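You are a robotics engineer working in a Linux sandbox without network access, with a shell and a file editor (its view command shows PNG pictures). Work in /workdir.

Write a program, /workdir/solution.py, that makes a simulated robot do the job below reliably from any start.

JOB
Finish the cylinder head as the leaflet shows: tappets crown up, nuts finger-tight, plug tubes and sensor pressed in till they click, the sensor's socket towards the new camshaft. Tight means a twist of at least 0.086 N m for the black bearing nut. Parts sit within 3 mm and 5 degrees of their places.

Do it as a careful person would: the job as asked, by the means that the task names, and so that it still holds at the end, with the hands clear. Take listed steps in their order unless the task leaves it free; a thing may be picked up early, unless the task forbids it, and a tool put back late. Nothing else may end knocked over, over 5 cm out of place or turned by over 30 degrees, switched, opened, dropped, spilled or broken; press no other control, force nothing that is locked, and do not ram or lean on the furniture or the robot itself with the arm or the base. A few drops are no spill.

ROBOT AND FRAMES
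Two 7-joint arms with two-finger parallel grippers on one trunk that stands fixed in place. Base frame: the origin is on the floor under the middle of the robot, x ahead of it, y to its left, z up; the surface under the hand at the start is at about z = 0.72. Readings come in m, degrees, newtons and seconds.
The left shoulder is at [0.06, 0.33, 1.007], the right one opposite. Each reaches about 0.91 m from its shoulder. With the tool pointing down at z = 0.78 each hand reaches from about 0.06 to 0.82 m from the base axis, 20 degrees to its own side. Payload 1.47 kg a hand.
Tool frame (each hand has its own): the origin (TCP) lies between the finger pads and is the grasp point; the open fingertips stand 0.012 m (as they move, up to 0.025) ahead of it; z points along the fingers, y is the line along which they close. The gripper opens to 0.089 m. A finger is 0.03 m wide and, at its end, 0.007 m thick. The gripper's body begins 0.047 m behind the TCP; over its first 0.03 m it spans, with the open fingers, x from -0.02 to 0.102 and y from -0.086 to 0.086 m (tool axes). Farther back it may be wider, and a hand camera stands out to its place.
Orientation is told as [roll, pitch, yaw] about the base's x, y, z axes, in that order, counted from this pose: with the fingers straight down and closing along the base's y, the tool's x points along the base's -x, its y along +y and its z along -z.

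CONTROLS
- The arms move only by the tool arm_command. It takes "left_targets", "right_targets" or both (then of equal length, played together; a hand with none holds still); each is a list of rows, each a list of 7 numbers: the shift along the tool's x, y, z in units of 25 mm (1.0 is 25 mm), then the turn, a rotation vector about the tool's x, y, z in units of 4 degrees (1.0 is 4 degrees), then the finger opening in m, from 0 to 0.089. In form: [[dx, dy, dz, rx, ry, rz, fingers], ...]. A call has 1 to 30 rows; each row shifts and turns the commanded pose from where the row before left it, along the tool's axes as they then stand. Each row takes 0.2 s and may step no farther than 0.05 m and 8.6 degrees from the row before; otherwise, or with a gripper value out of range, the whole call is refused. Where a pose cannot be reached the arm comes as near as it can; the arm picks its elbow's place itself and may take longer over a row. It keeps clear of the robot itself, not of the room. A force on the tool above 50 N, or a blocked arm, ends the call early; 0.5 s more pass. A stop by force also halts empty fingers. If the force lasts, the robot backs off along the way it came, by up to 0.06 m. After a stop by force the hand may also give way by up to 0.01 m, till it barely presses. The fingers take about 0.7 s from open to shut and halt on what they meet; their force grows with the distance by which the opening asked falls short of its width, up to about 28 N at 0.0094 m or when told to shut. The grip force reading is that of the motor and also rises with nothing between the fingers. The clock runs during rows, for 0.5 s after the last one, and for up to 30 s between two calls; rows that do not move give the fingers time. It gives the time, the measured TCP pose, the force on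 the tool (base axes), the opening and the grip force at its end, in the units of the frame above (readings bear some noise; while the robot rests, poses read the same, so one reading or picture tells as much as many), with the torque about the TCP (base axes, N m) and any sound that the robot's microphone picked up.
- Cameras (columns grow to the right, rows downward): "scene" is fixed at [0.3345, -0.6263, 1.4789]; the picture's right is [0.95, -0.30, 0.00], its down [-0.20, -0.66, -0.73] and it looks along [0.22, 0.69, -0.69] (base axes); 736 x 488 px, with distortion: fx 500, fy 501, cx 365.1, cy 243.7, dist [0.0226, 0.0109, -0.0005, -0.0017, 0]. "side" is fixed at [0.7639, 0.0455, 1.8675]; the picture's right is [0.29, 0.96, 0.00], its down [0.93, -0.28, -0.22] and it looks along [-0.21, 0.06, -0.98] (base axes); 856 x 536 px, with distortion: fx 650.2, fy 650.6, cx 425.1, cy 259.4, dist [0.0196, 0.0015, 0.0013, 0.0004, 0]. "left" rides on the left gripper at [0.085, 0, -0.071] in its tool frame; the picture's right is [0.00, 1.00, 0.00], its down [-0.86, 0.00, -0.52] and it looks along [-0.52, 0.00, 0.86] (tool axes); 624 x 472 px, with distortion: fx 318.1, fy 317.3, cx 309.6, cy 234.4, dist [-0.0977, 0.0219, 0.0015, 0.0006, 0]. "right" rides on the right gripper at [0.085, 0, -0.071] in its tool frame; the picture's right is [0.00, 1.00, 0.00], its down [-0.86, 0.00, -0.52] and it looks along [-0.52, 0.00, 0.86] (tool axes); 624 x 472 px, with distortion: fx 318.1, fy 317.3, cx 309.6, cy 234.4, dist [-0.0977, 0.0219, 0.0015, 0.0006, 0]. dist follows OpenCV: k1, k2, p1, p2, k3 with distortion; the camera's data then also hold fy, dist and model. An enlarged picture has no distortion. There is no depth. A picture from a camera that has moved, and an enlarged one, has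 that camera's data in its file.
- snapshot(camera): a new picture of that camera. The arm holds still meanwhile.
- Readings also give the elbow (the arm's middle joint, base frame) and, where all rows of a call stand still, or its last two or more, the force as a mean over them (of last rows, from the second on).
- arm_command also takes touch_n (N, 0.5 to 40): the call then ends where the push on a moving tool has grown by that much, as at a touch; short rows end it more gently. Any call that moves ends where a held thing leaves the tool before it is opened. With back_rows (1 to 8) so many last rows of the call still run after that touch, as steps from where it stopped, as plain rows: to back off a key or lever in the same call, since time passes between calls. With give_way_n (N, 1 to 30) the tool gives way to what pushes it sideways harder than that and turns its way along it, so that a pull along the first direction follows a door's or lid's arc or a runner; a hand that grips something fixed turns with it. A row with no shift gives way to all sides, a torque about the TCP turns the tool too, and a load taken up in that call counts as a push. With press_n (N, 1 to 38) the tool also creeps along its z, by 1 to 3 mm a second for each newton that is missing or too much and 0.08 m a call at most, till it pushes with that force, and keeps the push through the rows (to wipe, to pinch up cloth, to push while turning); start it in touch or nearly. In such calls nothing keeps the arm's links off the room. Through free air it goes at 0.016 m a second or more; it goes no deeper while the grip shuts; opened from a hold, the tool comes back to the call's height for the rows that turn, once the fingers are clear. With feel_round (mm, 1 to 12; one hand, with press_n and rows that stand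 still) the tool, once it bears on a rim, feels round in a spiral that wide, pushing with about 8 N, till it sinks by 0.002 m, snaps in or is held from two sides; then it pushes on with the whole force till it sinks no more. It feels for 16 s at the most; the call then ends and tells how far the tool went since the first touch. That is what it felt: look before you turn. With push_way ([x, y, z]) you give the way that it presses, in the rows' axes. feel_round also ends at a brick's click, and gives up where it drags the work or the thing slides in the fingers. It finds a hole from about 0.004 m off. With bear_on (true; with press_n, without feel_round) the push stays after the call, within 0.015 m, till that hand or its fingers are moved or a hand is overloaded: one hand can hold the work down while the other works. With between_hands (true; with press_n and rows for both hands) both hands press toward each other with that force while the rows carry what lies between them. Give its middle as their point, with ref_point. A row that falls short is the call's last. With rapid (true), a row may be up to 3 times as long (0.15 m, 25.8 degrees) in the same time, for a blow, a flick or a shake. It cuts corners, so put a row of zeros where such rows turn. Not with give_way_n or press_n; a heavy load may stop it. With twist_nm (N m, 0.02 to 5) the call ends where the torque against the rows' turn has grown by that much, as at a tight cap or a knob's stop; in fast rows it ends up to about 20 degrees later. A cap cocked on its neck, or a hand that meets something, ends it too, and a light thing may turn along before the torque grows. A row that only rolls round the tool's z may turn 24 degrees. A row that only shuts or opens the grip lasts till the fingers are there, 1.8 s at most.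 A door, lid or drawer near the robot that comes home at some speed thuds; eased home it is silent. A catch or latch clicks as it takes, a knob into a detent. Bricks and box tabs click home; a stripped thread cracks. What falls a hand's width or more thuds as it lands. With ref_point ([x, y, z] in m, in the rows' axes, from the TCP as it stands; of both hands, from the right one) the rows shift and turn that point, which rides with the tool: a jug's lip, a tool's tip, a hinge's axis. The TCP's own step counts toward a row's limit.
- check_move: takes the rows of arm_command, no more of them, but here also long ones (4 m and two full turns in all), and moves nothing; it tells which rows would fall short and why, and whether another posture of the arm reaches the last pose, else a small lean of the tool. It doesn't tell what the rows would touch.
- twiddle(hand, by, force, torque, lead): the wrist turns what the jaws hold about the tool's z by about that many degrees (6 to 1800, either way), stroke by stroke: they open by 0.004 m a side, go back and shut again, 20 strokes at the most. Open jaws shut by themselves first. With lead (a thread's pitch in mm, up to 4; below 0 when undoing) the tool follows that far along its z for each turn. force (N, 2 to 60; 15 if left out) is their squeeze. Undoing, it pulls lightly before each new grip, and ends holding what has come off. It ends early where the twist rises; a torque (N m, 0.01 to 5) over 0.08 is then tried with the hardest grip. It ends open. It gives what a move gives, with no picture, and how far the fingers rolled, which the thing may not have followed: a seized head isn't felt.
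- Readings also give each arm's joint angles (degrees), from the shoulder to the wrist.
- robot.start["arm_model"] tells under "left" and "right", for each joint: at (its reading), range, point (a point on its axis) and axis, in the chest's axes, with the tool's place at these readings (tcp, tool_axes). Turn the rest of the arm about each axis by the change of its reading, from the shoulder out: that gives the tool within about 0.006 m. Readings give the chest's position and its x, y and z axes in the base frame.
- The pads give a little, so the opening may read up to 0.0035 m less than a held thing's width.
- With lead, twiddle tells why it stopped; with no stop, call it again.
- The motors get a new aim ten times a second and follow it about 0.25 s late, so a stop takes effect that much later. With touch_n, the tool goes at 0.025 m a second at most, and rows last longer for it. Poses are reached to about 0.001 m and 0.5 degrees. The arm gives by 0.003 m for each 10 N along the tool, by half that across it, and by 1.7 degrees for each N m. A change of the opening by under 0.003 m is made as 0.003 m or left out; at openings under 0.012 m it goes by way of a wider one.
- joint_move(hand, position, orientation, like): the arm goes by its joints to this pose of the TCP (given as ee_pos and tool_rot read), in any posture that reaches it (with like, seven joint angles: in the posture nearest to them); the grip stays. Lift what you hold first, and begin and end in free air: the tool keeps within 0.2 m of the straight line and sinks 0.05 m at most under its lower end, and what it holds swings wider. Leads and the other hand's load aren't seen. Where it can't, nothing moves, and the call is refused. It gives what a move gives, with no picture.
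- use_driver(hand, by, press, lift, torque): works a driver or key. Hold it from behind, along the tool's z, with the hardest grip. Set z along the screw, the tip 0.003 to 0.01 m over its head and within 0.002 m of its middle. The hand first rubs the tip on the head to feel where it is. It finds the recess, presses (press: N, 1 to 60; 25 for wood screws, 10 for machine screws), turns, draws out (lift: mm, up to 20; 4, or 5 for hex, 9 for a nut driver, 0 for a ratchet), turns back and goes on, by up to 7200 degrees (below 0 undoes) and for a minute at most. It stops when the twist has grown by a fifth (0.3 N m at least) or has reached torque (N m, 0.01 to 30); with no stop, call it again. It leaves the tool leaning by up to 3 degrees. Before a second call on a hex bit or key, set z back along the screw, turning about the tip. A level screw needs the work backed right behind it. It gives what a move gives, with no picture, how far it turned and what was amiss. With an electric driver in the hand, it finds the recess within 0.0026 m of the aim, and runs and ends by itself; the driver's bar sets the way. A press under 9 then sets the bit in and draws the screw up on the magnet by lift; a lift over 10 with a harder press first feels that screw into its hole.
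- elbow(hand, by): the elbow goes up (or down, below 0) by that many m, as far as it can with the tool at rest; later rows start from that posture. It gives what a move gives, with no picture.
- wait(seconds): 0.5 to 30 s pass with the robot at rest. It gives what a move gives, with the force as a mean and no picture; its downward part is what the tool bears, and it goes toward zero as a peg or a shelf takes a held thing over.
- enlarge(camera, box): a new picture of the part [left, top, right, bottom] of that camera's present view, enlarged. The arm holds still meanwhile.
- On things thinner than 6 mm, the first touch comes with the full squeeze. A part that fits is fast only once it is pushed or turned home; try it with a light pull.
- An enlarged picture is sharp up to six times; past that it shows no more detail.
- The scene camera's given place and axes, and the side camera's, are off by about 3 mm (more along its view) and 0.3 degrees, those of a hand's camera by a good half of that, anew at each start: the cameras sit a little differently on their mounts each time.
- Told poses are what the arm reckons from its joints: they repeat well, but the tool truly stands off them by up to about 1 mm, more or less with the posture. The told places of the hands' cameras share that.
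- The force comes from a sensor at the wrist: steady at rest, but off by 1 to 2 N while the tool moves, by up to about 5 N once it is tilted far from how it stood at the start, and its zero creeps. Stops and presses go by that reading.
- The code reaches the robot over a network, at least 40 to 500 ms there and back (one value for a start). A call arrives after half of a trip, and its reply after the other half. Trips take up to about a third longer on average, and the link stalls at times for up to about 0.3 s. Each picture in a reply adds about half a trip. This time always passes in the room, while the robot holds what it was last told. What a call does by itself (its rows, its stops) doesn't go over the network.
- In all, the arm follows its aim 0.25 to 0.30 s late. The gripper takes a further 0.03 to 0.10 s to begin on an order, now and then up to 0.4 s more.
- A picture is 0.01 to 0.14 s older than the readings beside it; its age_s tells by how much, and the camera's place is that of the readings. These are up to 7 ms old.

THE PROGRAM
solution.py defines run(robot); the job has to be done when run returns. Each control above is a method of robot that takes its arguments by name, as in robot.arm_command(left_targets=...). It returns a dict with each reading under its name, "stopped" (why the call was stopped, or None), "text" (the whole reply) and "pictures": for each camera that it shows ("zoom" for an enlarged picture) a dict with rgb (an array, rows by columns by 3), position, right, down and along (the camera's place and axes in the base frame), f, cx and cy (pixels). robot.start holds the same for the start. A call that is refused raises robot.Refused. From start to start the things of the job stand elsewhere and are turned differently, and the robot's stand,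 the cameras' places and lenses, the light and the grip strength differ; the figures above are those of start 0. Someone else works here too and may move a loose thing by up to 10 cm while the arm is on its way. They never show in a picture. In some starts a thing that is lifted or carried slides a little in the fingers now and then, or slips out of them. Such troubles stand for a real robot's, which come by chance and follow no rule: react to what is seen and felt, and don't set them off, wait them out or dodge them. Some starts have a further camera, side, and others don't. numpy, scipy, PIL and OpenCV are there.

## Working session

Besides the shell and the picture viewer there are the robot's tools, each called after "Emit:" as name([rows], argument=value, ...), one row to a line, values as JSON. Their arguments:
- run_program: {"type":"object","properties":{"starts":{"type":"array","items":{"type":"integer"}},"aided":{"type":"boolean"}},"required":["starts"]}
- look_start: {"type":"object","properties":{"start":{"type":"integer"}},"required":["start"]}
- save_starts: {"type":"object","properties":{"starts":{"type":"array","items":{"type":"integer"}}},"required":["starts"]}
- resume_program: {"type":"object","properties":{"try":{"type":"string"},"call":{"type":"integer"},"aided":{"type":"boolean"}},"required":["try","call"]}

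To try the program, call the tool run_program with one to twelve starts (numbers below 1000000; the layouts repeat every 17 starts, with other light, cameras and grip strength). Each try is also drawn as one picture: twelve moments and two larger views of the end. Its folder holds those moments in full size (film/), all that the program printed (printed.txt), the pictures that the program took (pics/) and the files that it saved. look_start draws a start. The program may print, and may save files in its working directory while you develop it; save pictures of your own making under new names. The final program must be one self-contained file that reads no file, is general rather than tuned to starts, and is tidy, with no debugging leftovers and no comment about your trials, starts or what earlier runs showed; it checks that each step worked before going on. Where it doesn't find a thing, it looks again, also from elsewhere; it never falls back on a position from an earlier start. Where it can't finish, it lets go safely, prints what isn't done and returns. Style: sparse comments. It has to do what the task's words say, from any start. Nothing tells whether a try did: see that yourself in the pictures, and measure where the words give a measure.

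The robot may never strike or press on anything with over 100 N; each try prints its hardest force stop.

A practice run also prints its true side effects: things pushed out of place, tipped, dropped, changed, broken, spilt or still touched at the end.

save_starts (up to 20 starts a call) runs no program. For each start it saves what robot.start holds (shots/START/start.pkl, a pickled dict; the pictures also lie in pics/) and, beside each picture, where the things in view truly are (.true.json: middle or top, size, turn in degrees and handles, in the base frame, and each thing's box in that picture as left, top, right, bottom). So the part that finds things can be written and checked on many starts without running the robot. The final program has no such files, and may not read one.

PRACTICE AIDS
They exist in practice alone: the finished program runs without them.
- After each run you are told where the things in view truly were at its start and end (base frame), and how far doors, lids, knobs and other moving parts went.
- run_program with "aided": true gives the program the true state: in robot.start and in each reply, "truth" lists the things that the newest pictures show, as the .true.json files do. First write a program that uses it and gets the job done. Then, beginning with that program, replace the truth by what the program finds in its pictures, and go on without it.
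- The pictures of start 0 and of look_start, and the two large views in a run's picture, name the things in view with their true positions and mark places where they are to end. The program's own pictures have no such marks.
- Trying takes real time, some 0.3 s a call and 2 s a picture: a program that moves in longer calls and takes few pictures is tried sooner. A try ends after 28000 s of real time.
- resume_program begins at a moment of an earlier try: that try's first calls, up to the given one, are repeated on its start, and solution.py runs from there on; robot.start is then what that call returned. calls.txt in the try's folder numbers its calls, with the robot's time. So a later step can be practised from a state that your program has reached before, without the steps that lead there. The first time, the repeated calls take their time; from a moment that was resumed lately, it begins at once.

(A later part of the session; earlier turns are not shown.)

```bash
cd /workdir && cat src/00_head.py src/05_shapes.py src/10_arm.py
```

```text
"""Finishes the inlet side of the cylinder head: tappets, sensor, camshaft, caps, nuts, plug tubes."""
import contextlib
import copy
import itertools

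import cv2
import numpy as np
from scipy.spatial import ConvexHull
from scipy.spatial.transform import Rotation

BENCH = 0.72
MM = 0.001
X, Y, Z = np.eye(3)
DOWN = np.diag([-1.0, 1.0, -1.0])
WIDE = 0.089


class Trouble(Exception):
    """A step did not work out."""


def vec(*values):
    return np.array(values, float)


def norm(v):
    return np.linalg.norm(v, axis=-1)


def unit(v):
    return v / (norm(v)[..., None] + 1e-12)


def turn_by(vector):
    return Rotation.from_rotvec(np.reshape(vector, (-1, 3))).as_matrix().reshape(*np.shape(vector), 3)


def rot(axis, degrees):
    return turn_by(np.radians(np.asarray(degrees, float))[..., None] * axis)


def rotvec(matrix):
    return Rotation.from_matrix(matrix).as_rotvec()


def angle_between(a, b):
    return np.degrees(np.arccos(np.clip(((a * b).sum((-1, -2)) - 1) / 2, -1, 1)))


def heading(v):
    return np.degrees(np.arctan2(v[..., 1], v[..., 0]))


def aligning(a, b):
    """The shortest turn that takes the direction a to b."""
    return turn_by(unit(np.cross(a, b)) * np.arccos(np.clip((a * b).sum(-1, keepdims=True), -1, 1)))


class Pose:
    """A place and axes, or an array of them."""

    def __init__(self, p=(0, 0, 0), R=np.eye(3)):
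        p, R = np.asarray(p, float), np.asarray(R, float)
        shape = np.broadcast_shapes(p.shape[:-1], R.shape[:-2])
        self.p, self.R = np.broadcast_to(p, shape + (3,)).copy(), np.broadcast_to(R, shape + (3, 3)).copy()

    @staticmethod
    def stack(poses):
        return Pose([a.p for a in poses], [a.R for a in poses])

    def __getitem__(self, index):
        return Pose(self.p[index], self.R[index])

    def __matmul__(self, other):
        if isinstance(other, Pose):
            return Pose(self.p + (self.R @ other.p[..., None])[..., 0], self.R @ other.R)
        return np.asarray(other, float) @ self.R.swapaxes(-1, -2) + (self.p if self.p.ndim == 1 else self.p[:, None])

    @property
    def inv(self):
        return Pose(R=self.R.swapaxes(-1, -2)) @ Pose(-self.p)

    def moved(self, shift):
        return Pose(self.p + shift, self.R)

    def varied(self, x):
        """Shifted by x[:3] and turned about its origin by the rotation vector x[3:6]."""
        return Pose(self.p + x[:3], turn_by(x[3:6]) @ self.R)

    def towards(self, other, share):
        return Pose(self.p + share * (other.p - self.p), self.R @ turn_by(share * rotvec(self.R.T @ other.R)))


def tool_axes(yaw):
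    return rot(Z, yaw) @ DOWN


# ---------------------------------------------------------------- outlines of the parts (sizes in mm)

def ring(radius, z, x=0.0, y=0.0, n=48):
    a = np.linspace(0, 2 * np.pi, n + 1)
    return np.c_[x + radius * np.cos(a), y + radius * np.sin(a), np.full(n + 1, z)]


def post(radius, low, high, x=0.0, y=0.0, n=48):
    return np.vstack([ring(radius, low, x, y, n), ring(radius, high, x, y, n)])


def turned(*profile):
    return np.vstack([ring(radius, z) for radius, z in profile])


def brick(xs, ys, zs, edge=0.0, steps=1):
    """A box whose edges are chamfered, or rounded in more steps."""
    ball = unit(np.array([w for w in itertools.product(range(steps + 1), repeat=3) if sum(w) == steps], float))
    return np.vstack([[xs[i], ys[j], zs[k]] + edge * (ball - 1) * (2 * vec(i, j, k) - 1)
                      for i, j, k in itertools.product((0, 1), repeat=3)])


def lying(points):
    return points[:, [0, 2, 1]]


def extruded(profile, half):
    """The edges of an (x, z) profile, taken anticlockwise, that is drawn out along y."""
    points = np.insert(np.array(profile, float), 1, 0, axis=1) * MM
    following, side = np.roll(points, -1, 0), half * MM * Y
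    normals = unit(np.cross(Y, following - points))
    edges = [(a + s * side, b + s * side, n, s * Y) for a, b, n in zip(points, following, normals) for s in (-1, 1)]
    return edges + [(a - side, a + side, n, m) for a, n, m in zip(points, normals, np.roll(normals, 1, 0)) if n @ m < 0.7]


class Shape:
    """Convex solids, and rims (lines on a flat face, with the way that the face looks). Given edges replace the solids'."""

    def __init__(self, solids, rims=(), spacing=1.2, edges=()):
        self.solids, self.rims, self.hulls, lines = [corners * MM for corners in solids], rims, [], list(edges)
        for corners in solids:
            hull = ConvexHull(corners * MM)
            self.hulls.append(np.unique(hull.equations.round(7), axis=0))
            for face, (simplex, others) in enumerate(zip(hull.simplices, hull.neighbors)):
                for k, other in enumerate(others):
                    normals = hull.equations[[face, other], :3]
                    if other > face and normals[0] @ normals[1] < 0.9999 and not edges:
                        lines.append((*hull.points[np.delete(simplex, k)], *normals))
        for rim, way in rims:
            lines += [(a, b, way, way) for a, b in zip(rim[1:] * MM, rim * MM)]
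        marks = []
        for a, b, one, other in lines:
            n = int(np.ceil(norm(b - a) / (spacing * MM)))
            marks += [(a + (b - a) * (i + 0.5) / n, unit(b - a), one, other) for i in range(n)]
        self.points, self.tangents, self.one, self.other = np.array(marks).transpose(1, 0, 2)
        bend = (self.one * self.other).sum(1)
        self.sharp = (bend < 0.72) | (bend > 0.9999)

    def hides(self, points, eye):
        hidden = np.zeros(len(points), bool)
        rays = unit(points - eye)
        for planes, corners in zip(self.hulls, self.solids):
            middle = corners.mean(0)
            near = norm(np.cross(rays, middle - eye)) < norm(corners - middle).max()
            if not near.any():
                continue
            begin = points[near] @ planes[:, :3].T + planes[:, 3] + 0.0001
            change = (eye - points[near]) @ planes[:, :3].T
            cross = -begin / np.where(change == 0, 1e-12, change)
            hidden[near] |= np.where(change < 0, cross, 0).max(1) < np.where(change >= 0, cross, 1).min(1)
        return hidden

    def gap(self, balls):
        """For each set of balls, about the smallest gap to the solids."""
        return np.min([((balls[..., :3] @ planes[:, :3].T + planes[:, 3]).max(-1) - balls[..., 3]).min(-1)
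                       for planes in self.hulls], axis=0)

    def outline(self, pose, eye, screens=()):
        """The edge points that the eye sees, with their tangents, in the shape's own frame."""
        own = pose.inv @ eye
        one, other = [((own - self.points) * n).sum(1) > 0 for n in (self.one, self.other)]
        seen = np.flatnonzero((one != other) | (one & self.sharp))
        for shape, place in [(self, pose), *screens]:
            seen = seen[~shape.hides(place.inv @ pose @ self.points[seen], place.inv @ eye)]
        return self.points[seen], self.tangents[seen]


def lobe(y, nose):
    a = np.radians(nose)
    return lying(np.vstack([post(14.7, y - 6, y + 6, n=32), post(7.5, y - 6, y + 6, 14 * np.cos(a), 14 * np.sin(a), 32)]))


DECK, INLET = 70, -67
DECK_LEVEL, PERCH_LEVEL = BENCH + DECK * MM, BENCH + (DECK + 22) * MM
SADDLES = (-82, 0, 82)
BORES = [(INLET, y + side) for y in SADDLES for side in (-23, 23)]
STUDS = [(INLET + side, y) for y in SADDLES for side in (-21, 21)]
WASHERS = [(x, y) for x in (-28, 24) for y in (-41, 41, 130)]
WELLS, SENSOR_HOLE = [(0, y) for y in SADDLES], (0, -130)
EXHAUST_STUDS = [(x, y) for x in (33, 75) for y in SADDLES]

DECK_SHAPE = Shape([], [(ring(radius, z, *at, n), Z) for spots, radius, z, n in (
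    (WASHERS, 5.2, DECK + 2.2, 24), (WASHERS, 8.9, DECK + 2.2, 32), (WELLS, 13.7, DECK, 40), ([SENSOR_HOLE], 7.1, DECK, 32),
    (STUDS + EXHAUST_STUDS, 3.1, 128.7, 16)) for at in spots], 3)
TAPPET_SHAPE = Shape([turned((13.2, 0), (14, 0.8), (14, 23.2), (13.2, 24))])
SENSOR_SHAPE = Shape([brick((-11.9, 11.9), (-10.9, 10.9), (0, 15.3), 2.4, 3),
                      brick((-26.4, -10), (-6.9, 6.9), (3.1, 12.8), 1.3, 3),
                      turned((5.1, -13.6), (6.5, -12.1), (6.5, 1)), post(6.7, -8.2, -6.6)], spacing=0.8)
CAM_SHAPE = Shape([lying(post(*size, n=32)) for size in ((11, -139, 160), (24, 158, 165), (14.4, 69.3, 72), (14.4, 92, 94.7),
                                                          *[(11.8, y - 9, y + 9) for y in SADDLES])]
                  + [lobe(y + side, nose) for y, nose in zip(SADDLES, (-30, 210, 90)) for side in (-23, 23)], spacing=2.5)
CAP_SIDE = [(30.1, 0), (30.1, 19.3), (13.7, 19.3), (13.7, 20.1)]
CAP_ARCH = ring(12.7, 0, n=32)[16::-1, :2] * [1, 0.96]
CAP_SHAPE = Shape([brick(xs, (-8.05, 8.05), zs) for xs, zs in
                   (((-30.1, -12.7), (0, 20)), ((12.7, 30.1), (0, 20)), ((-12.7, 12.7), (12.2, 20)))],
                  [(ring(r, z, x, n=24), way) for x in (-21.1, 21.1) for r, z, way in ((4.5, 20.1, Z), (5.6, 0, -Z))]
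                  + [(np.array([(s * x, y, 20.1) for x, y in ((14.3, 7.4), (29.5, 7.4), (29.5, -7.4), (14.3, -7.4))]), Z)
                     for s in (-1, 1)],
                  edges=extruded([*CAP_ARCH, *CAP_SIDE, *(vec(-1, 1) * CAP_SIDE[::-1])], 8.05))
NUT_SHAPE = Shape([post(8.4, 0, 1.4), post(7.58, 1, 11.1, n=6)], [(ring(4.35, 11.1), Z), (ring(4.35, 0), -Z)], 0.7)
TUBE_SHAPE = Shape([turned((11.7, 0), (12.4, 0.7), (12.4, 60)), post(13.7, 55.5, 64)],
                   [(ring(9.7, 64), Z), (ring(9.7, 0), -Z)])
BLOCK_SHAPE = Shape([brick((-20, 20), (-20, 20), (0, 20), 1)], [(ring(8.4, 20), Z), (ring(7.3, 19), Z)], 2)


# ---------------------------------------------------------------- the arms

PALM = MM * np.array([(x, y, -56, 11) for x in (-13, 13) for y in (-40, -20, 0, 20, 40)]
                     + [(0, s * y, z, r) for s in (-1, 1) for y, z, r in ((26, -80, 29), (20, -110, 34), (12, -145, 40))]
                     + [(x, y, z, 6) for y in (-11, 0, 11) for x, z in ((-40, -87), (-51, -87), (-51, -100), (-51, -114))]
                     + [(x, y, z, 8) for y in (-6, 6) for x, z in ((100, -85), (94, -75), (84, -81), (90, -91))]
                     + [(50, 0, -113, 10), (67, 0, -102, 10), (0, 0, -185, 55), (0, 0, -250, 55)])


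def tip_reach(opening):
    """How far the fingertips stand ahead of the TCP."""
    return np.sqrt(0.055 ** 2 - (0.0355 - (WIDE - opening) / 2) ** 2) - 0.0303


def hand_balls(opening, closing_to=None):
    """The gripper, camera and wrist as balls (x, y, z, radius) in the tool frame; the tips' corners come first."""
    h, t = opening / 2, tip_reach(closing_to or opening)
    balls = [(x, s * (h + y), t, 0) for x in (-0.015, 0.015) for y in (0, 0.007) for s in (-1, 1)]
    for s in (-1, 1):
        finger = [(x, 3.5, z, 3.5) for z in (3.5, 11, 19, 27, 35) for x in (-11.5, -6, 0, 6, 11.5)]
        finger += [(x, y, z, r) for x in (-4, 4) for y, z, r in
                   ((9, 13, 5), (9, 21, 5), (9, 29, 5), (9, 37, 5), (11, 45, 7), (21, 53, 7), (32, 61, 7), (44, 70, 8))]
        balls += [(x * MM, s * (h + y * MM), t - z * MM, r * MM) for x, y, z, r in finger]
    return np.vstack([balls, PALM])


def placed(balls, poses):
    middles = poses @ balls[:, :3]
    return np.concatenate([middles, np.broadcast_to(balls[:, 3:], (*middles.shape[:-1], 1))], -1)


def finger_shape(opening):
    h, t = opening / 2 / MM, tip_reach(opening) / MM
    return Shape([np.array([(x, s * (h + y), t - z) for x in (-15.5, 15.5) for y, z in ((0, -0.5), (8, -0.5), (0, 70), (45, 70))])
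                  for s in (-1, 1)], spacing=50)


class Chain:
    """Kinematics of one arm, for many poses at once."""

    def __init__(self, start, side):
        model = start["arm_model"][side]
        chest = Pose(start["chest position"], np.array(start["chest axes"]).T)
        self.at, self.range = np.radians(model["at"]), np.radians(model["range"])
        self.points = chest @ model["point"]
        self.axes = unit(np.array(model["axis"]) @ chest.R.T)
        self.tool = chest @ Pose(model["tcp"], np.array(model["tool_axes"]).T)
        self.shoulder = self.points[0]
        self.sign = np.sign(self.axes[0, 2])
        self.cross = np.array([np.cross(np.eye(3), a) for a in self.axes])

    def forward(self, q):
        R, t = np.tile(np.eye(3), (len(q), 1, 1)), np.zeros((len(q), 3))
        points, axes = [], []
        for point, axis, K, a in zip(self.points, self.axes, self.cross, (q - self.at).T[:, :, None, None]):
            points.append(R @ point + t)
            axes.append(R @ axis)
            R = R @ (np.eye(3) + np.sin(a) * K + (1 - np.cos(a)) * (K @ K))
            t = points[-1] - R @ point
        return R @ self.tool.p + t, R @ self.tool.R, np.stack(points, 1), np.stack(axes, 1)

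    def solve(self, poses, q=None):
        """Joint angles for the poses, elbow up or like q, and the degrees that are left to the nearest limit."""
        p, R = poses.p, poses.R
        if q is None:
            bearing = np.arctan2(p[:, 1] - self.shoulder[1], p[:, 0] - self.shoulder[0])
            roll = bearing - np.arctan2(-R[:, 0, 1], R[:, 1, 1]) + np.pi
            q = np.tile([0, 0.2, 0, 1.8, 0, 1.2, 0], (len(p), 1))
            q[:, 0], q[:, 6] = self.sign * bearing, self.sign * roll
        q, free = np.array(q, float), [0, 1, 3, 4, 5, 6]
        for _ in range(18):
            tip, axes_now, points, axes = self.forward(q)
            miss = np.c_[p - tip, 0.3 * rotvec(R @ axes_now.transpose(0, 2, 1))]
            J = np.concatenate([np.cross(axes, tip[:, None] - points), 0.3 * axes], 2)[:, free]
            step = np.linalg.solve(J @ J.transpose(0, 2, 1) + 2e-4 * np.eye(6), J @ miss[..., None])[..., 0]
            q[:, free] += step * np.minimum(1, 0.5 / (np.abs(step).max(1, keepdims=True) + 1e-9))
            q[:, 3] = np.maximum(q[:, 3], 0.45)
        q[:, 6] = (q[:, 6] + np.pi) % (2 * np.pi) - np.pi
        off_base = (norm((points[:, 5] - self.shoulder)[:, :2]) - 0.15) / 0.003
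        return q, np.where(norm(miss) < 1e-3, np.minimum(self.slack(q), off_base), -99.0)

    def slack(self, q):
        limits = np.degrees(np.minimum(q - self.range[:, 0], self.range[:, 1] - q).min(1))
        stretched, flat_wrist = np.degrees(q[:, 3]) - 32, np.degrees(q[:, 5]) - 6
        return np.minimum.reduce([limits - 6, stretched, flat_wrist, 125 - np.abs(np.degrees(q[:, 4]))])

    def balls(self, q):
        """The upper arm, forearm and wrist as balls."""
        points, axes = [a.swapaxes(0, 1) for a in self.forward(q)[2:]]
        shoulder, elbow, wrist = points[1], points[3], points[5]
        bend = wrist + axes[4] * ((elbow - wrist) * axes[4]).sum(1, keepdims=True)
        middles = [(shoulder + elbow) / 2, (bend + 2 * wrist) / 3, wrist]
        middles += [at + side * axes[3] for at in (elbow, bend, (2 * bend + wrist) / 3) for side in (-0.052, 0.052)]
        return np.concatenate([np.stack(middles, 1), np.full((len(q), len(middles), 1), 0.075)], 2)


class Hand:
    def __init__(self, robot, side):
        self.robot, self.side = robot, side
        self.chain = Chain(robot.start, side)
        self.mount, self.gains, self.lens = np.zeros(6), np.ones(3), View(robot.start["pictures"][side])
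        self.drift = np.zeros(3)  # from the last picture's frame to the arm's own reckoning
        self.opening = WIDE
        self.held = self.grip = None
        self.held_width, self.clicks = 0.0, 0
        self.read(robot.start)
        self.aim = self.pose

    def read(self, reply):
        def get(name):
            return reply[f"{self.side}_{name}"]
        turn = Rotation.from_euler("xyz", get("tool_rot"), degrees=True).as_matrix()
        self.pose = Pose(get("ee_pos"), turn @ DOWN)
        self.q = np.radians(get("joint angles"))
        self.width = get("gripper_width")
        self.stopped = reply["stopped"]
        self.clicks += any(sound in str(reply.get("heard")) for sound in ("snap", "click"))
        if self.held and ("left the tool" in str(self.stopped) or self.width < self.held_width - 0.007):
            lost, self.held, self.aim = self.held, None, self.pose
            lost.pose = self.pose @ self.grip.inv
            raise Trouble(f"a {lost.kind.name} slipped out of the fingers")

    def follow(self, poses, **options):
        """Plays the poses, one a row. False if the call was stopped."""
        for first in range(0, len(poses), 30):
            rows, begin = [], self.aim
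            for pose in poses[first:first + 30]:
                step = self.aim.inv @ pose
                rows.append([*(step.p / 0.025).tolist(), *(np.degrees(rotvec(step.R)) / 4).tolist(),
                             float(self.opening)])
                self.aim = pose
            self.read(self.robot.arm_command(**{f"{self.side}_targets": rows}, **options))
            if self.stopped or options.keys() & {"press_n", "give_way_n"}:
                way = self.aim.p - begin.p
                if "touch_n" in options and norm(way) > 1e-4 and angle_between(begin.R, self.aim.R) < 1:
                    self.aim = begin.towards(self.aim, (self.pose.p - begin.p) @ way / (way @ way))
                if norm(self.aim.p - self.pose.p) > 0.002 or "touch_n" not in options:
                    self.aim = self.pose
            if self.stopped:
                return False
        return True

    def line(self, goal, step=0.02, **options):
        return self.follow(between(self.aim, goal, step) or [goal], **options)

    def shift(self, by, step=0.02, **options):
        return self.line(self.aim.moved(by), step, **options)

    def settle(self, goal, within=0.0003):
        """Corrects the aim until the measured pose is the goal."""
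        for gain in (1, 0.8, 0.7, 0.6, 0.5):
            miss, turn = goal.p - self.pose.p, rotvec(goal.R @ self.pose.R.T)
            if norm(miss) > 0.012:
                raise Trouble(f"the {self.side} arm does not get there")
            if norm(miss[:2]) < within and abs(miss[2]) < 2 * within and norm(turn) < 0.007:
                return
            self.line(self.aim.varied(gain * np.r_[miss, turn]))

    def fingers(self, opening):
        self.opening = opening
        self.follow([self.aim])

    def rest(self, rows=3, **options):
        return self.follow([self.aim] * rows, **options)

    def lift(self, height):
        """Draws straight up, giving way to whatever the fingers rub on."""
        top = self.pose.p[2] + height
        if not (self.shift(0.024 * Z, 0.003, give_way_n=4) and self.shift((top - self.aim.p[2]) * Z, 0.008)):
            raise Trouble(f"the {self.side} hand did not come free")

    def feel(self, force, width):
        """Feels round for the way in, pressing straight down."""
        self.rest(2, press_n=force, feel_round=width, push_way=(-self.pose.R[2]).tolist())

    def twiddle(self, **options):
        """Gives how far the fingers rolled."""
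        reply = self.robot.twiddle(hand=self.side, **options)
        self.read(reply)
        self.aim, self.opening = self.pose, self.width
        return reply["fingers rolled"]

    def swing(self, pose, q=None):
        """Goes by the joints into the elbow-up posture. False if the call was stopped."""
        angles = Rotation.from_matrix(pose.R @ DOWN).as_euler("xyz", degrees=True)
        like = np.degrees(self.chain.solve(pose[None])[0][0] if q is None else q)
        self.read(self.robot.joint_move(hand=self.side, position=pose.p.tolist(), orientation=angles.tolist(),
                                        like=like.tolist()))
        self.aim = self.pose if self.stopped else pose
        return not self.stopped

    def glide(self, poses):
        """Follows the poses, and brings the elbow back wherever it has wandered off."""
        for first in range(0, len(poses), 6):
            if not self.follow(poses[first:first + 6]):
                return False
            (q,), (slack,) = self.chain.solve(self.aim[None])
            with contextlib.suppress(self.robot.Refused):
                if abs(self.q[2]) > 0.14 and np.abs(q - self.q).max() < 0.8 and slack > -4 and not self.swing(self.aim, q):
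                    return False
        return True

    def cross(self, postures):
        """Goes through the postures by a joint move, or by rows where that is refused."""
        path = Pose(*self.chain.forward(postures)[:2])
        try:
            return self.swing(path[-1], postures[-1])
        except self.robot.Refused:
            return self.glide(through([self.aim, *path], 0.04))

    def stands_upright(self, point):
        """Whether the hand can work straight down on a part at this point."""
        return self.chain.solve(Pose(point + 0.085 * Z, tool_axes(180))[None])[1][0] > 1

    def present_grasp(self):
        return Grasps([(self.grip.p, self.grip.R, self.width, 0)])

    def own_balls(self):
        own = hand_balls(max(self.opening, self.width))
        return np.vstack([own, placed(self.held.kind.balls, self.grip.inv)]) if self.held else own

    def balls(self, poses, q):
        return np.concatenate([placed(self.own_balls(), poses), self.chain.balls(q)], 1)

    def bodies(self, pose, q):
        """This arm and its foot, as the other arm has to keep clear of them."""
        balls = np.vstack([self.chain.balls(q[None])[0], [[*pose @ (-0.1 * Z), 0.1]]])
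        foot = body(post(110, -300, 90), Pose(self.chain.shoulder))
        return [(Pose(ball[:3]), np.full(3, ball[3]), ball[3]) for ball in balls] + [foot]
```

```bash
cd /workdir && cat src/60_job.py
```

```text
# ---------------------------------------------------------------- the job

class Job(Cell):
    def __init__(self, robot):
        super().__init__(robot)
        self.places = []

    def lay_out(self):
        for kind, spots, height, entry in (
                (TAPPET, BORES, 56.4, 13.6), (SENSOR, [SENSOR_HOLE], DECK, 13.6), (CAMSHAFT, [(INLET, 0)], 95.3, 48),
                (CAP, [(INLET, y) for y in SADDLES], 96, 33), (NUT, STUDS, 116, 13), (TUBE, WELLS, 56.4, 13.6)):
            self.places += [Place(kind, self.head @ Pose(vec(*at, height) * MM), entry * MM) for at in spots]

    def pick(self, move):
        hand, thing, kind = move.hand, move.thing, move.thing.kind
        hand.fingers(move.pick_opening)
        self.go(hand, (thing.pose @ move.pick_turn @ move.grasp).moved(0.07 * Z))
        view = enlarged(hand, around(thing.middle, kind.radius + 0.008), self.screens_for(thing))
        free = freedoms((5, 3, 1.5), (0.5, 6, 2), thing.pose.R) if kind is CAMSHAFT else SLIDE
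        pose, quality = max((refine([view], kind.shape, pose, free) for pose in thing.pose @ kind.doubts), key=lambda fit: fit[1])
        if quality < 0.9 * SURE[kind] or norm(pose @ kind.middle - thing.middle) > 0.005:
            raise Trouble(f"the {kind.name} is not where it was")
        if kind is TAPPET and not self.doubt and right_way_round([view], pose) is not pose:
            raise Trouble("the tappet is not crown up")
        if hand.chain.solve((pose @ move.pick_turn @ move.grasp)[None])[1][0] < 1:
            pose = Pose(pose @ kind.middle - thing.pose.R @ kind.middle, thing.pose.R)
        if not kind.period:
            pose = Pose(pose.p, aligning(thing.pose.R[:, 2], pose.R[:, 2]) @ thing.pose.R)
        thing.pose = pose.moved(hand.drift) @ move.pick_turn
        tool = thing.pose @ move.grasp
        hand.line(tool.moved(0.05 * Z))
        hand.settle(tool.moved(0.05 * Z), 0.0006)
        lowered = hand.aim.moved(-0.05 * Z)
        if not any(hand.line(lowered, 0.005, touch_n=force) for force in (4, 5)):
            hand.shift(0.05 * Z, 0.01)
            raise Trouble(f"the fingers met something at the {kind.name}")
        hand.settle(tool, 0.0004)
        hand.fingers(0.0)
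        if not (0.005 if move.makeshift else move.width - 0.0045) < hand.width < move.width + 0.0035:
            hand.fingers(move.pick_opening)
            hand.shift(0.05 * Z, 0.01)
            raise Trouble(f"the fingers did not close well on the {kind.name}")
        grip = thing.pose.inv @ hand.pose
        hand.held, hand.held_width, hand.grip = thing, hand.width, grip @ Pose((grip.inv @ move.grasp).p * Y)
        if not hand.shift((0.004 if move.drags else 0.04) * Z, 0.01):
            raise Trouble(f"the {kind.name} did not come up with the hand")

    def drag(self, move):
        hand, path = move.hand, move.place.path
        hand.follow(through([hand.aim, *(path @ (move.begin.pose.inv @ hand.aim))], 0.005), touch_n=15)
        hand.shift(-0.004 * Z)
        self.release(hand, move.place_opening)
        hand.lift(0.06)
        self.find_again(move.thing)

    def see_grip(self, hand):
        """Measures how the part sits in the fingers. False if that cannot be made out."""
        kind = hand.held.kind
        view = enlarged(hand, around(hand.pose @ hand.grip.inv @ kind.middle, 1.2 * kind.radius + 0.005))
        tool = hand.pose.moved(-hand.drift)
        guess = tool @ hand.grip.inv
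        free = freedoms((0.7, 1, 0.7), (4 * (kind is CAMSHAFT), 0.7, 0), hand.pose.R)
        pose, best = refine([view], kind.shape, guess, free, 0.0015)
        best += 0.06
        free = freedoms((2, 1, 2), (4 * (kind is CAMSHAFT), 4, 0), hand.pose.R)
        for slides in (((0, -4, 4), (0, 4, 8, -4), (0, -10, 10)), ((0, -8, 8), range(-12, 37, 4), (0, -12, 12, -25, 25))):
            for x, z, pitch in itertools.product(*slides):
                slid = tool @ Pose(vec(x, 0, z + 15) * MM, rot(Y, pitch)) @ Pose(-15 * MM * Z) @ hand.grip.inv
                other, quality = refine([view], kind.shape, slid, free)
                moved = norm(other @ kind.middle - guess @ kind.middle) + 0.0005 * angle_between(other.R, guess.R)
                quality -= min(0.12, 6 * moved)
                if quality > best:
                    pose, best = other, quality
            if best > 0.42:
                break
        if kind is CAMSHAFT:
            rolled = pose @ Pose(R=rot(Y, (0, -15, 15, -30, 30)))
            pose = max((refine([view], kind.shape, start, free) for start in rolled), key=lambda fit: fit[1])[0]
        if kind is NUT:  # too small for one picture to tell its distance
            sight = unit(guess @ kind.middle - view.pose.p)
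            pose = pose.moved(sight * (sight @ (guess @ kind.middle - pose @ kind.middle)))
        hand.grip = pose.inv @ tool
        return best > 0.27

    def see_deck(self, hand, place):
        """The place as this hand sees it from where it is."""
        head, lens = self.head_for[hand], hand.lens
        screens = self.screens_for(hand.held) + [(hand.held.kind.shape, hand.pose @ hand.grip.inv)] if hand.held else []
        lens.pose = hand.pose @ LENS
        marks = head @ DECK_SHAPE.outline(head, lens.pose.p, screens + [(finger_shape(hand.width), hand.pose)])[0]
        marks = marks[lens.shows(marks, 10)]
        if len(marks) > 60:
            nearest = marks[np.argsort(norm(marks - place.pose.p))[:170]]
            view = enlarged(hand, np.vstack([nearest - 0.004, nearest + 0.004]), screens)
            seen, quality = refine([view], DECK_SHAPE, head, freedoms((0.5, 0.5, 0.3), (0, 0, 0.05)), 0.0015, whole=False)
            head = seen if quality > 0.4 else head
        return (head @ self.head.inv @ place.pose).moved(hand.drift)

    def lower(self, hand, tool, entry, force):
        """Brings the held part down until it bears. Gives how far it stays above its goal."""
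        above = tool.moved((entry + 0.003) * Z)
        if not hand.line(above, 0.005, touch_n=5):
            return hand.pose.p[2] - tool.p[2]
        hand.settle(above, 0.0002)
        if entry < 0.02 or hand.shift(-(entry - 0.003) * Z, 0.004, touch_n=force):
            hand.shift((tool.p[2] - hand.pose.p[2] - 0.007) * Z, 0.002, touch_n=force)
        return hand.pose.p[2] - tool.p[2]

    def release(self, hand, opening):
        hand.held.pose, hand.held = hand.pose @ hand.grip.inv, None
        hand.fingers(opening)

    def set_down(self, hand, pose, opening, anyhow=False):
        """Puts the held part on the bench, or the sensor upright into the wooden block."""
        thing = hand.held
        self.go(hand, (pose @ hand.grip).moved(0.04 * Z))
        self.see_grip(hand)
        held = hand.pose @ hand.grip.inv
        if swung := angle_between(held.R, pose.R) > 30:
            pose = Pose(pose @ thing.kind.middle - held.R @ thing.kind.middle, held.R)
        in_block = thing.kind is SENSOR and pose.R[2, 2] > 0.9 and self.loose(BLOCK)
        if in_block:
            block = min(in_block, key=lambda b: norm(b.pose.p - pose.p))
            view = enlarged(hand, around(block.middle, 0.035),
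                            self.screens_for(block, thing) + [(SENSOR_SHAPE, hand.pose @ hand.grip.inv)])
            seen, quality = refine([view], BLOCK_SHAPE, block.pose)
            if quality < 0.7 * SURE[BLOCK] and not anyhow:
                raise Trouble("the wooden block is not where it was")
            block.pose, pose = seen, Pose(seen @ (0.02 * Z) + hand.drift, pose.R)
        balls = placed(hand_balls(opening, hand.width), pose @ hand.grip)
        sunk = BENCH - (pose @ np.vstack(thing.kind.shape.solids))[:, 2].min() if swung or thing.kind.drop else 0
        drop = max(0, BENCH + 0.0015 - (balls[:, 2] - balls[:, 3]).min(), sunk * (sunk > 0.001))
        tool = (pose @ hand.grip).moved(drop * Z)
        if drop:
            hand.line(tool, 0.005, touch_n=5)
        elif self.lower(hand, tool, 0.014, 5) > 0.005 and in_block:
            hand.feel(8, 4)
        if hand.pose.p[2] - tool.p[2] > 0.005 and not anyhow:
            self.bumps.append(pose @ thing.kind.middle)
            hand.shift(0.04 * Z, 0.01)
            raise Trouble(f"the {thing.kind.name} cannot be set down there")
        self.release(hand, opening)
        hand.lift(0.06)
        if (drop or swung) and not anyhow:
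            self.find_again(thing)

    def start_thread(self, hand, goal):
        """Turns the held nut on to its stud. Whether it then withstands a light pull."""
        axis, begin = Pose(goal.p), hand.aim
        hand.follow([axis @ Pose(R=rot(Z, -turn)) @ axis.inv @ begin for turn in np.linspace(0, FIRST_TURN, 16)],
                    press_n=4, push_way=(-begin.R[2]).tolist())
        low = hand.pose.p[2]
        hand.shift(0.008 * Z, 0.001, touch_n=10)
        return hand.pose.p[2] - low < 0.003

    def insert(self, move):
        """Brings the held part into its place, as far as it goes with a light push. Gives the place as seen."""
        hand, place, kind, turn = move.hand, move.place, move.place.kind, move.place_turn
        allowed = {NUT: 0.0087, SENSOR: 0.0085, TUBE: 0.008}.get(kind, 0.002)
        for attempt in range(4):
            self.go(hand, (place.pose @ turn @ hand.grip).moved(place.hover * Z))
            before = hand.pose @ hand.grip.inv
            if not self.see_grip(hand):
                raise Trouble(f"the {kind.name} is not seen clearly in the fingers")
            now = hand.pose @ hand.grip.inv
            slid = norm(now.p - before.p) > 0.0015 or angle_between(now.R, before.R) > 3
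            if slid:
                choice = Choice(self, hand, hand.held, place.pose, hand.present_grasp(), fitting=True)
                if not np.isfinite(choice.costs[0]):
                    raise Trouble(f"the {kind.name} has slid too far in the fingers")
                turn, move.place_opening = choice.turns[0], choice.opening(0)
                self.go(hand, (place.pose @ turn @ hand.grip).moved(place.hover * Z))
            goal = self.see_deck(hand, place)
            tool = goal @ turn @ hand.grip
            gap = self.lower(hand, tool, place.entry + 0.003 * slid, 12)
            for width in (1.5, 4):
                if allowed - 0.003 * (kind is NUT and attempt > 0) < gap < place.entry + 0.005:
                    hand.feel(10, width)
                    gap = hand.pose.p[2] - tool.p[2]
            if self.start_thread(hand, goal) if kind is NUT and 0.003 < gap < 0.012 else gap < allowed and kind is not NUT:
                place.pose, move.place_turn = place.pose @ turn, Pose()
                return goal @ turn
            hand.lift(max(0.025, place.hover - gap))
        raise Trouble(f"the {kind.name} does not go into its place")

    def press_home(self, hand, pose, kind, force):
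        """Presses on the part's top with the fingertips."""
        axes = tool_axes(heading(hand.pose.R[:, 1]) - 90) if hand.stands_upright(pose.p) else hand.aim.R
        top = np.vstack(kind.shape.solids)[:, 2].max()
        above = Pose(pose.p + (top + 0.012) * Z - tip_reach(0.012) * axes[:, 2], axes)
        if hand.aim.p[2] < above.p[2] + 0.008:
            hand.lift(max(0.025, above.p[2] + 0.01 - hand.aim.p[2]))
        hand.fingers(0.012)
        hand.line(above, 0.01, touch_n=8)
        hand.settle(above, 0.0005)
        hand.shift(-0.036 * Z, 0.0012, touch_n=force)

    def screw_down(self, hand, goal, height):
        """Runs the nut down its stud from that height and tightens it. False if it did not end tight on the cap."""
        lowest, tight = goal.p + (tip_reach(0.013) + 0.003) * Z, 0
        hand.fingers(0.026)
        for _ in range(6):
            tool = Pose(lowest + height * Z, tool_axes(heading(hand.pose.R[:, 1]) - 90))
            if hand.aim.p[2] > tool.p[2] + 0.02:
                hand.line(tool.moved(0.02 * Z), 0.01)
                hand.settle(tool.moved(0.02 * Z))
            if not tight:
                hand.line(tool, 0.003, touch_n=6)
                hand.settle(tool, 0.0005)
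            rolled = hand.twiddle(by=1080, force=15, torque=TIGHT, lead=float(np.clip(height / MM / 3, 0.05, PITCH)))
            height = max(0, height - PITCH * MM * abs(rolled) / 360)
            tight = tight + 1 if "twist" in str(hand.stopped) else 0
            if tight == 2 or hand.stopped and not tight:
                break
        return tight == 2

    def sits(self, hand, place, views):
        """Where the part at this place is seen to be, and how clearly."""
        kind, goal = place.kind, self.head_for[hand] @ self.head.inv @ place.pose
        free = freedoms((0.5, 2 if kind is CAMSHAFT else 0.5, 2), (1.5, 1.5, 12 if kind is NUT else 2))
        fits = [refine(views, kind.shape, pose.moved(up * Z), free, 0.002, whole=False)
                for up in np.arange(0, 0.015, 0.0035) for pose in goal @ kind.doubts]
        pose, quality = max(fits, key=lambda fit: fit[1] - 15 * abs(fit[0].p[2] - goal.p[2])
                            - 0.02 * np.degrees(np.arccos(min(1, fit[0].R[:, 2] @ goal.R[:, 2]))))
        return self.head @ self.head_for[hand].inv @ pose, quality

    def check(self, hand, place, thing):
        """Looks at a part that was just put in, and again from all sides if it seems wrong. Whether it was seen."""
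        hand.lift(max(0.04, BENCH + 0.17 - hand.aim.p[2]))
        hand.fingers(0.07)
        view = enlarged(hand, around(place.pose @ thing.kind.middle, thing.kind.radius + 0.012), self.screens_for(thing))
        thing.pose, quality = self.sits(hand, place, [view])
        if quality < 0.3 or not place.holds(thing.pose):
            thing.pose, quality = self.sits(hand, place, self.close_views(thing, [hand]))
        return quality > 0.3

    def fit(self, move):
        hand, place = move.hand, move.place
        hand.clicks = 0
        goal = self.insert(move)
        if place.kind in (SENSOR, TUBE):
            hand.shift(-0.014 * Z, 0.0012, touch_n=15)
        self.release(hand, move.place_opening)
        self.finish(move, goal)

    def finish(self, move, goal=None):
        """Presses or screws home a part that stands in its place; with a goal, the hand has just put it there."""
        hand, place, thing, kind = move.hand, move.place, move.thing, move.place.kind
        for attempt in range(goal is None, 3):
            if attempt:
                self.go(hand, (place.pose @ move.place_turn @ hand.grip).moved(place.hover * Z))
                goal = self.see_deck(hand, place)
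            height, fast = max(0, thing.pose.p[2] - goal.p[2]), True
            if kind is NUT:
                fast = self.screw_down(hand, goal, height if attempt else THREAD - PITCH * MM * FIRST_TURN / 360)
            elif kind in (SENSOR, TUBE):
                self.press_home(hand, goal.moved(height * Z), kind, 20 if hand.clicks and not attempt else 27 + 5 * attempt)
                fast = hand.clicks > 0 or attempt == 2
            elif attempt:
                self.press_home(hand, goal.moved(height * Z), kind, 10)
            if not self.check(hand, place, thing):
                raise Trouble(f"the {kind.name} is not seen at its place")
            if fast and place.holds(thing.pose):
                thing.pose, thing.fitted, place.thing = place.pose, True, thing
                return
        if kind is NUT:
            thing.fitted = True
            raise Trouble("a nut does not come tight")

    def put_aside(self, move):
        """Sets the held part down on the bench, as it is held."""
        hand, thing = move.hand, move.thing
        places = [move.begin.pose] + [place.pose for place in stopovers(self, thing) if not place.drop and (
            thing.kind is CAMSHAFT or abs(place.pose.R[2, 2] - thing.pose.R[2, 2]) < 0.2)]
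        best = min((Choice(self, hand, thing, pose, hand.present_grasp()) for pose in places),
                   key=lambda choice: choice.costs[0] + 5 * norm(choice.pose.p - hand.pose.p))
        try:
            self.set_down(hand, best.pose @ best.turns[0], best.opening(0), anyhow=True)
        except Trouble:
            if hand.held:
                raise

    def recover(self, move):
        """Empties the hand and looks how things stand. True if the part turns out to be in its place."""
        hand, thing, place = move.hand, move.thing, move.place
        if hand.held:
            self.put_aside(move)
        elif place in self.places and norm((thing.pose.p - place.pose.p)[:2]) < 0.03 and self.doubt < 4:
            thing.pose, last_seen = place.pose, thing.pose
            thing.pose, quality = self.sits(hand, place, self.close_views(thing, [hand]))
            if quality > 0.45 and place.holds(thing.pose, 0.014):
                return True
            thing.pose = last_seen
        self.find_again(thing)
        if place not in self.places and self.doubt > 1:
            self.rescan(place.pose.p, 0.13)
        return False

    def make(self, move):
        self.pick(move)
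        if move.place in self.places:
            self.fit(move)
        elif move.drags:
            self.drag(move)
        else:
            self.set_down(move.hand, move.place.pose @ move.place_turn, move.place_opening, anyhow=move.makeshift)
            if move.makeshift:
                self.find_again(move.thing)

    def next_move(self, place, last):
        self.mistaken = {}
        for offset in (0.0, 0.05, -0.05):
            if not self.loose(place.kind):
                self.survey(offset)
        for _ in range(3):
            things = sorted(self.loose(place.kind), key=lambda thing: thing is not last)
            if not things:
                raise Trouble(f"a {place.kind.name} was not found")
            on_head = [thing for thing in things if thing.middle[2] > DECK_LEVEL - 0.005]
            if move := on_head and plan_move(self, on_head, place) or plan_move(self, things, place):
                return move
            self.find_again(things[0])
        raise Trouble(f"there is no way to bring a {place.kind.name} to its place")

    def fill(self, place):
        move, last, in_place, self.doubt = None, None, False, 0
        for _ in range(20):
            move = move if in_place else self.next_move(place, last)
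            try:
                (self.finish if in_place else self.make)(move)
                in_place = False
            except Trouble as trouble:
                if move.thing.fitted:
                    raise
                print(f"Trying again: {trouble}.")
                self.doubt += 1
                in_place = self.recover(move)
            if place.thing:
                return
            last = move.thing if move.thing in self.things else self.things[-1]
        raise Trouble(f"a {place.kind.name} could not be fitted")

    def review(self):
        """A last look at the parts that lie on top of the others."""
        target = self.head @ vec(0, 0, 0.1)
        views = self.look(target, 0.36 * Z, around(target, 0.16), yaws=vec(180, 0))
        hand = min(self.hands, key=lambda hand: norm(hand.pose.p - target))
        for place in [place for place in self.places if views and place.kind in (SENSOR, NUT, TUBE)]:
            views[0].screens[1:] = self.screens_for(place.thing)
            pose, quality = self.sits(hand, place, views)
            if quality < 0.3 or norm((pose.p - place.pose.p)[:2]) > 0.003:
                pose, quality = self.sits(hand, place, self.close_views(place.thing, [hand]))
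                if quality < 0.3 or not place.holds(pose):
                    place.thing = None
        if not all(place.thing for place in self.places):
            raise Trouble("not every part is seen in its place at the end")

    def withdraw(self):
        for hand in self.hands:
            if hand.held:
                hand.shift(-0.25 * Z, 0.005, touch_n=4)
                self.release(hand, min(WIDE, hand.width + 0.01))
                hand.shift(0.06 * Z, 0.01)
        lower = min(self.hands, key=lambda hand: hand.pose.p[2])
        self.go(lower, self.parking(lower))


def run(robot):
    job = Job(robot)
    try:
        job.find_head()
        job.take_stock()
        job.lay_out()
        for place in job.places:
            job.fill(place)
        job.review()
    except (Trouble, robot.Refused) as trouble:
        left = [place.kind.name for place in job.places if not place.thing]
        print(f"Stopped: {trouble}. Not done:", ", ".join(f"{left.count(n)} x {n}" for n in dict.fromkeys(left)) or "all")
    try:
        job.withdraw()
    except (Trouble, robot.Refused) as trouble:
        print(f"The hands are not parked: {trouble}.")
```

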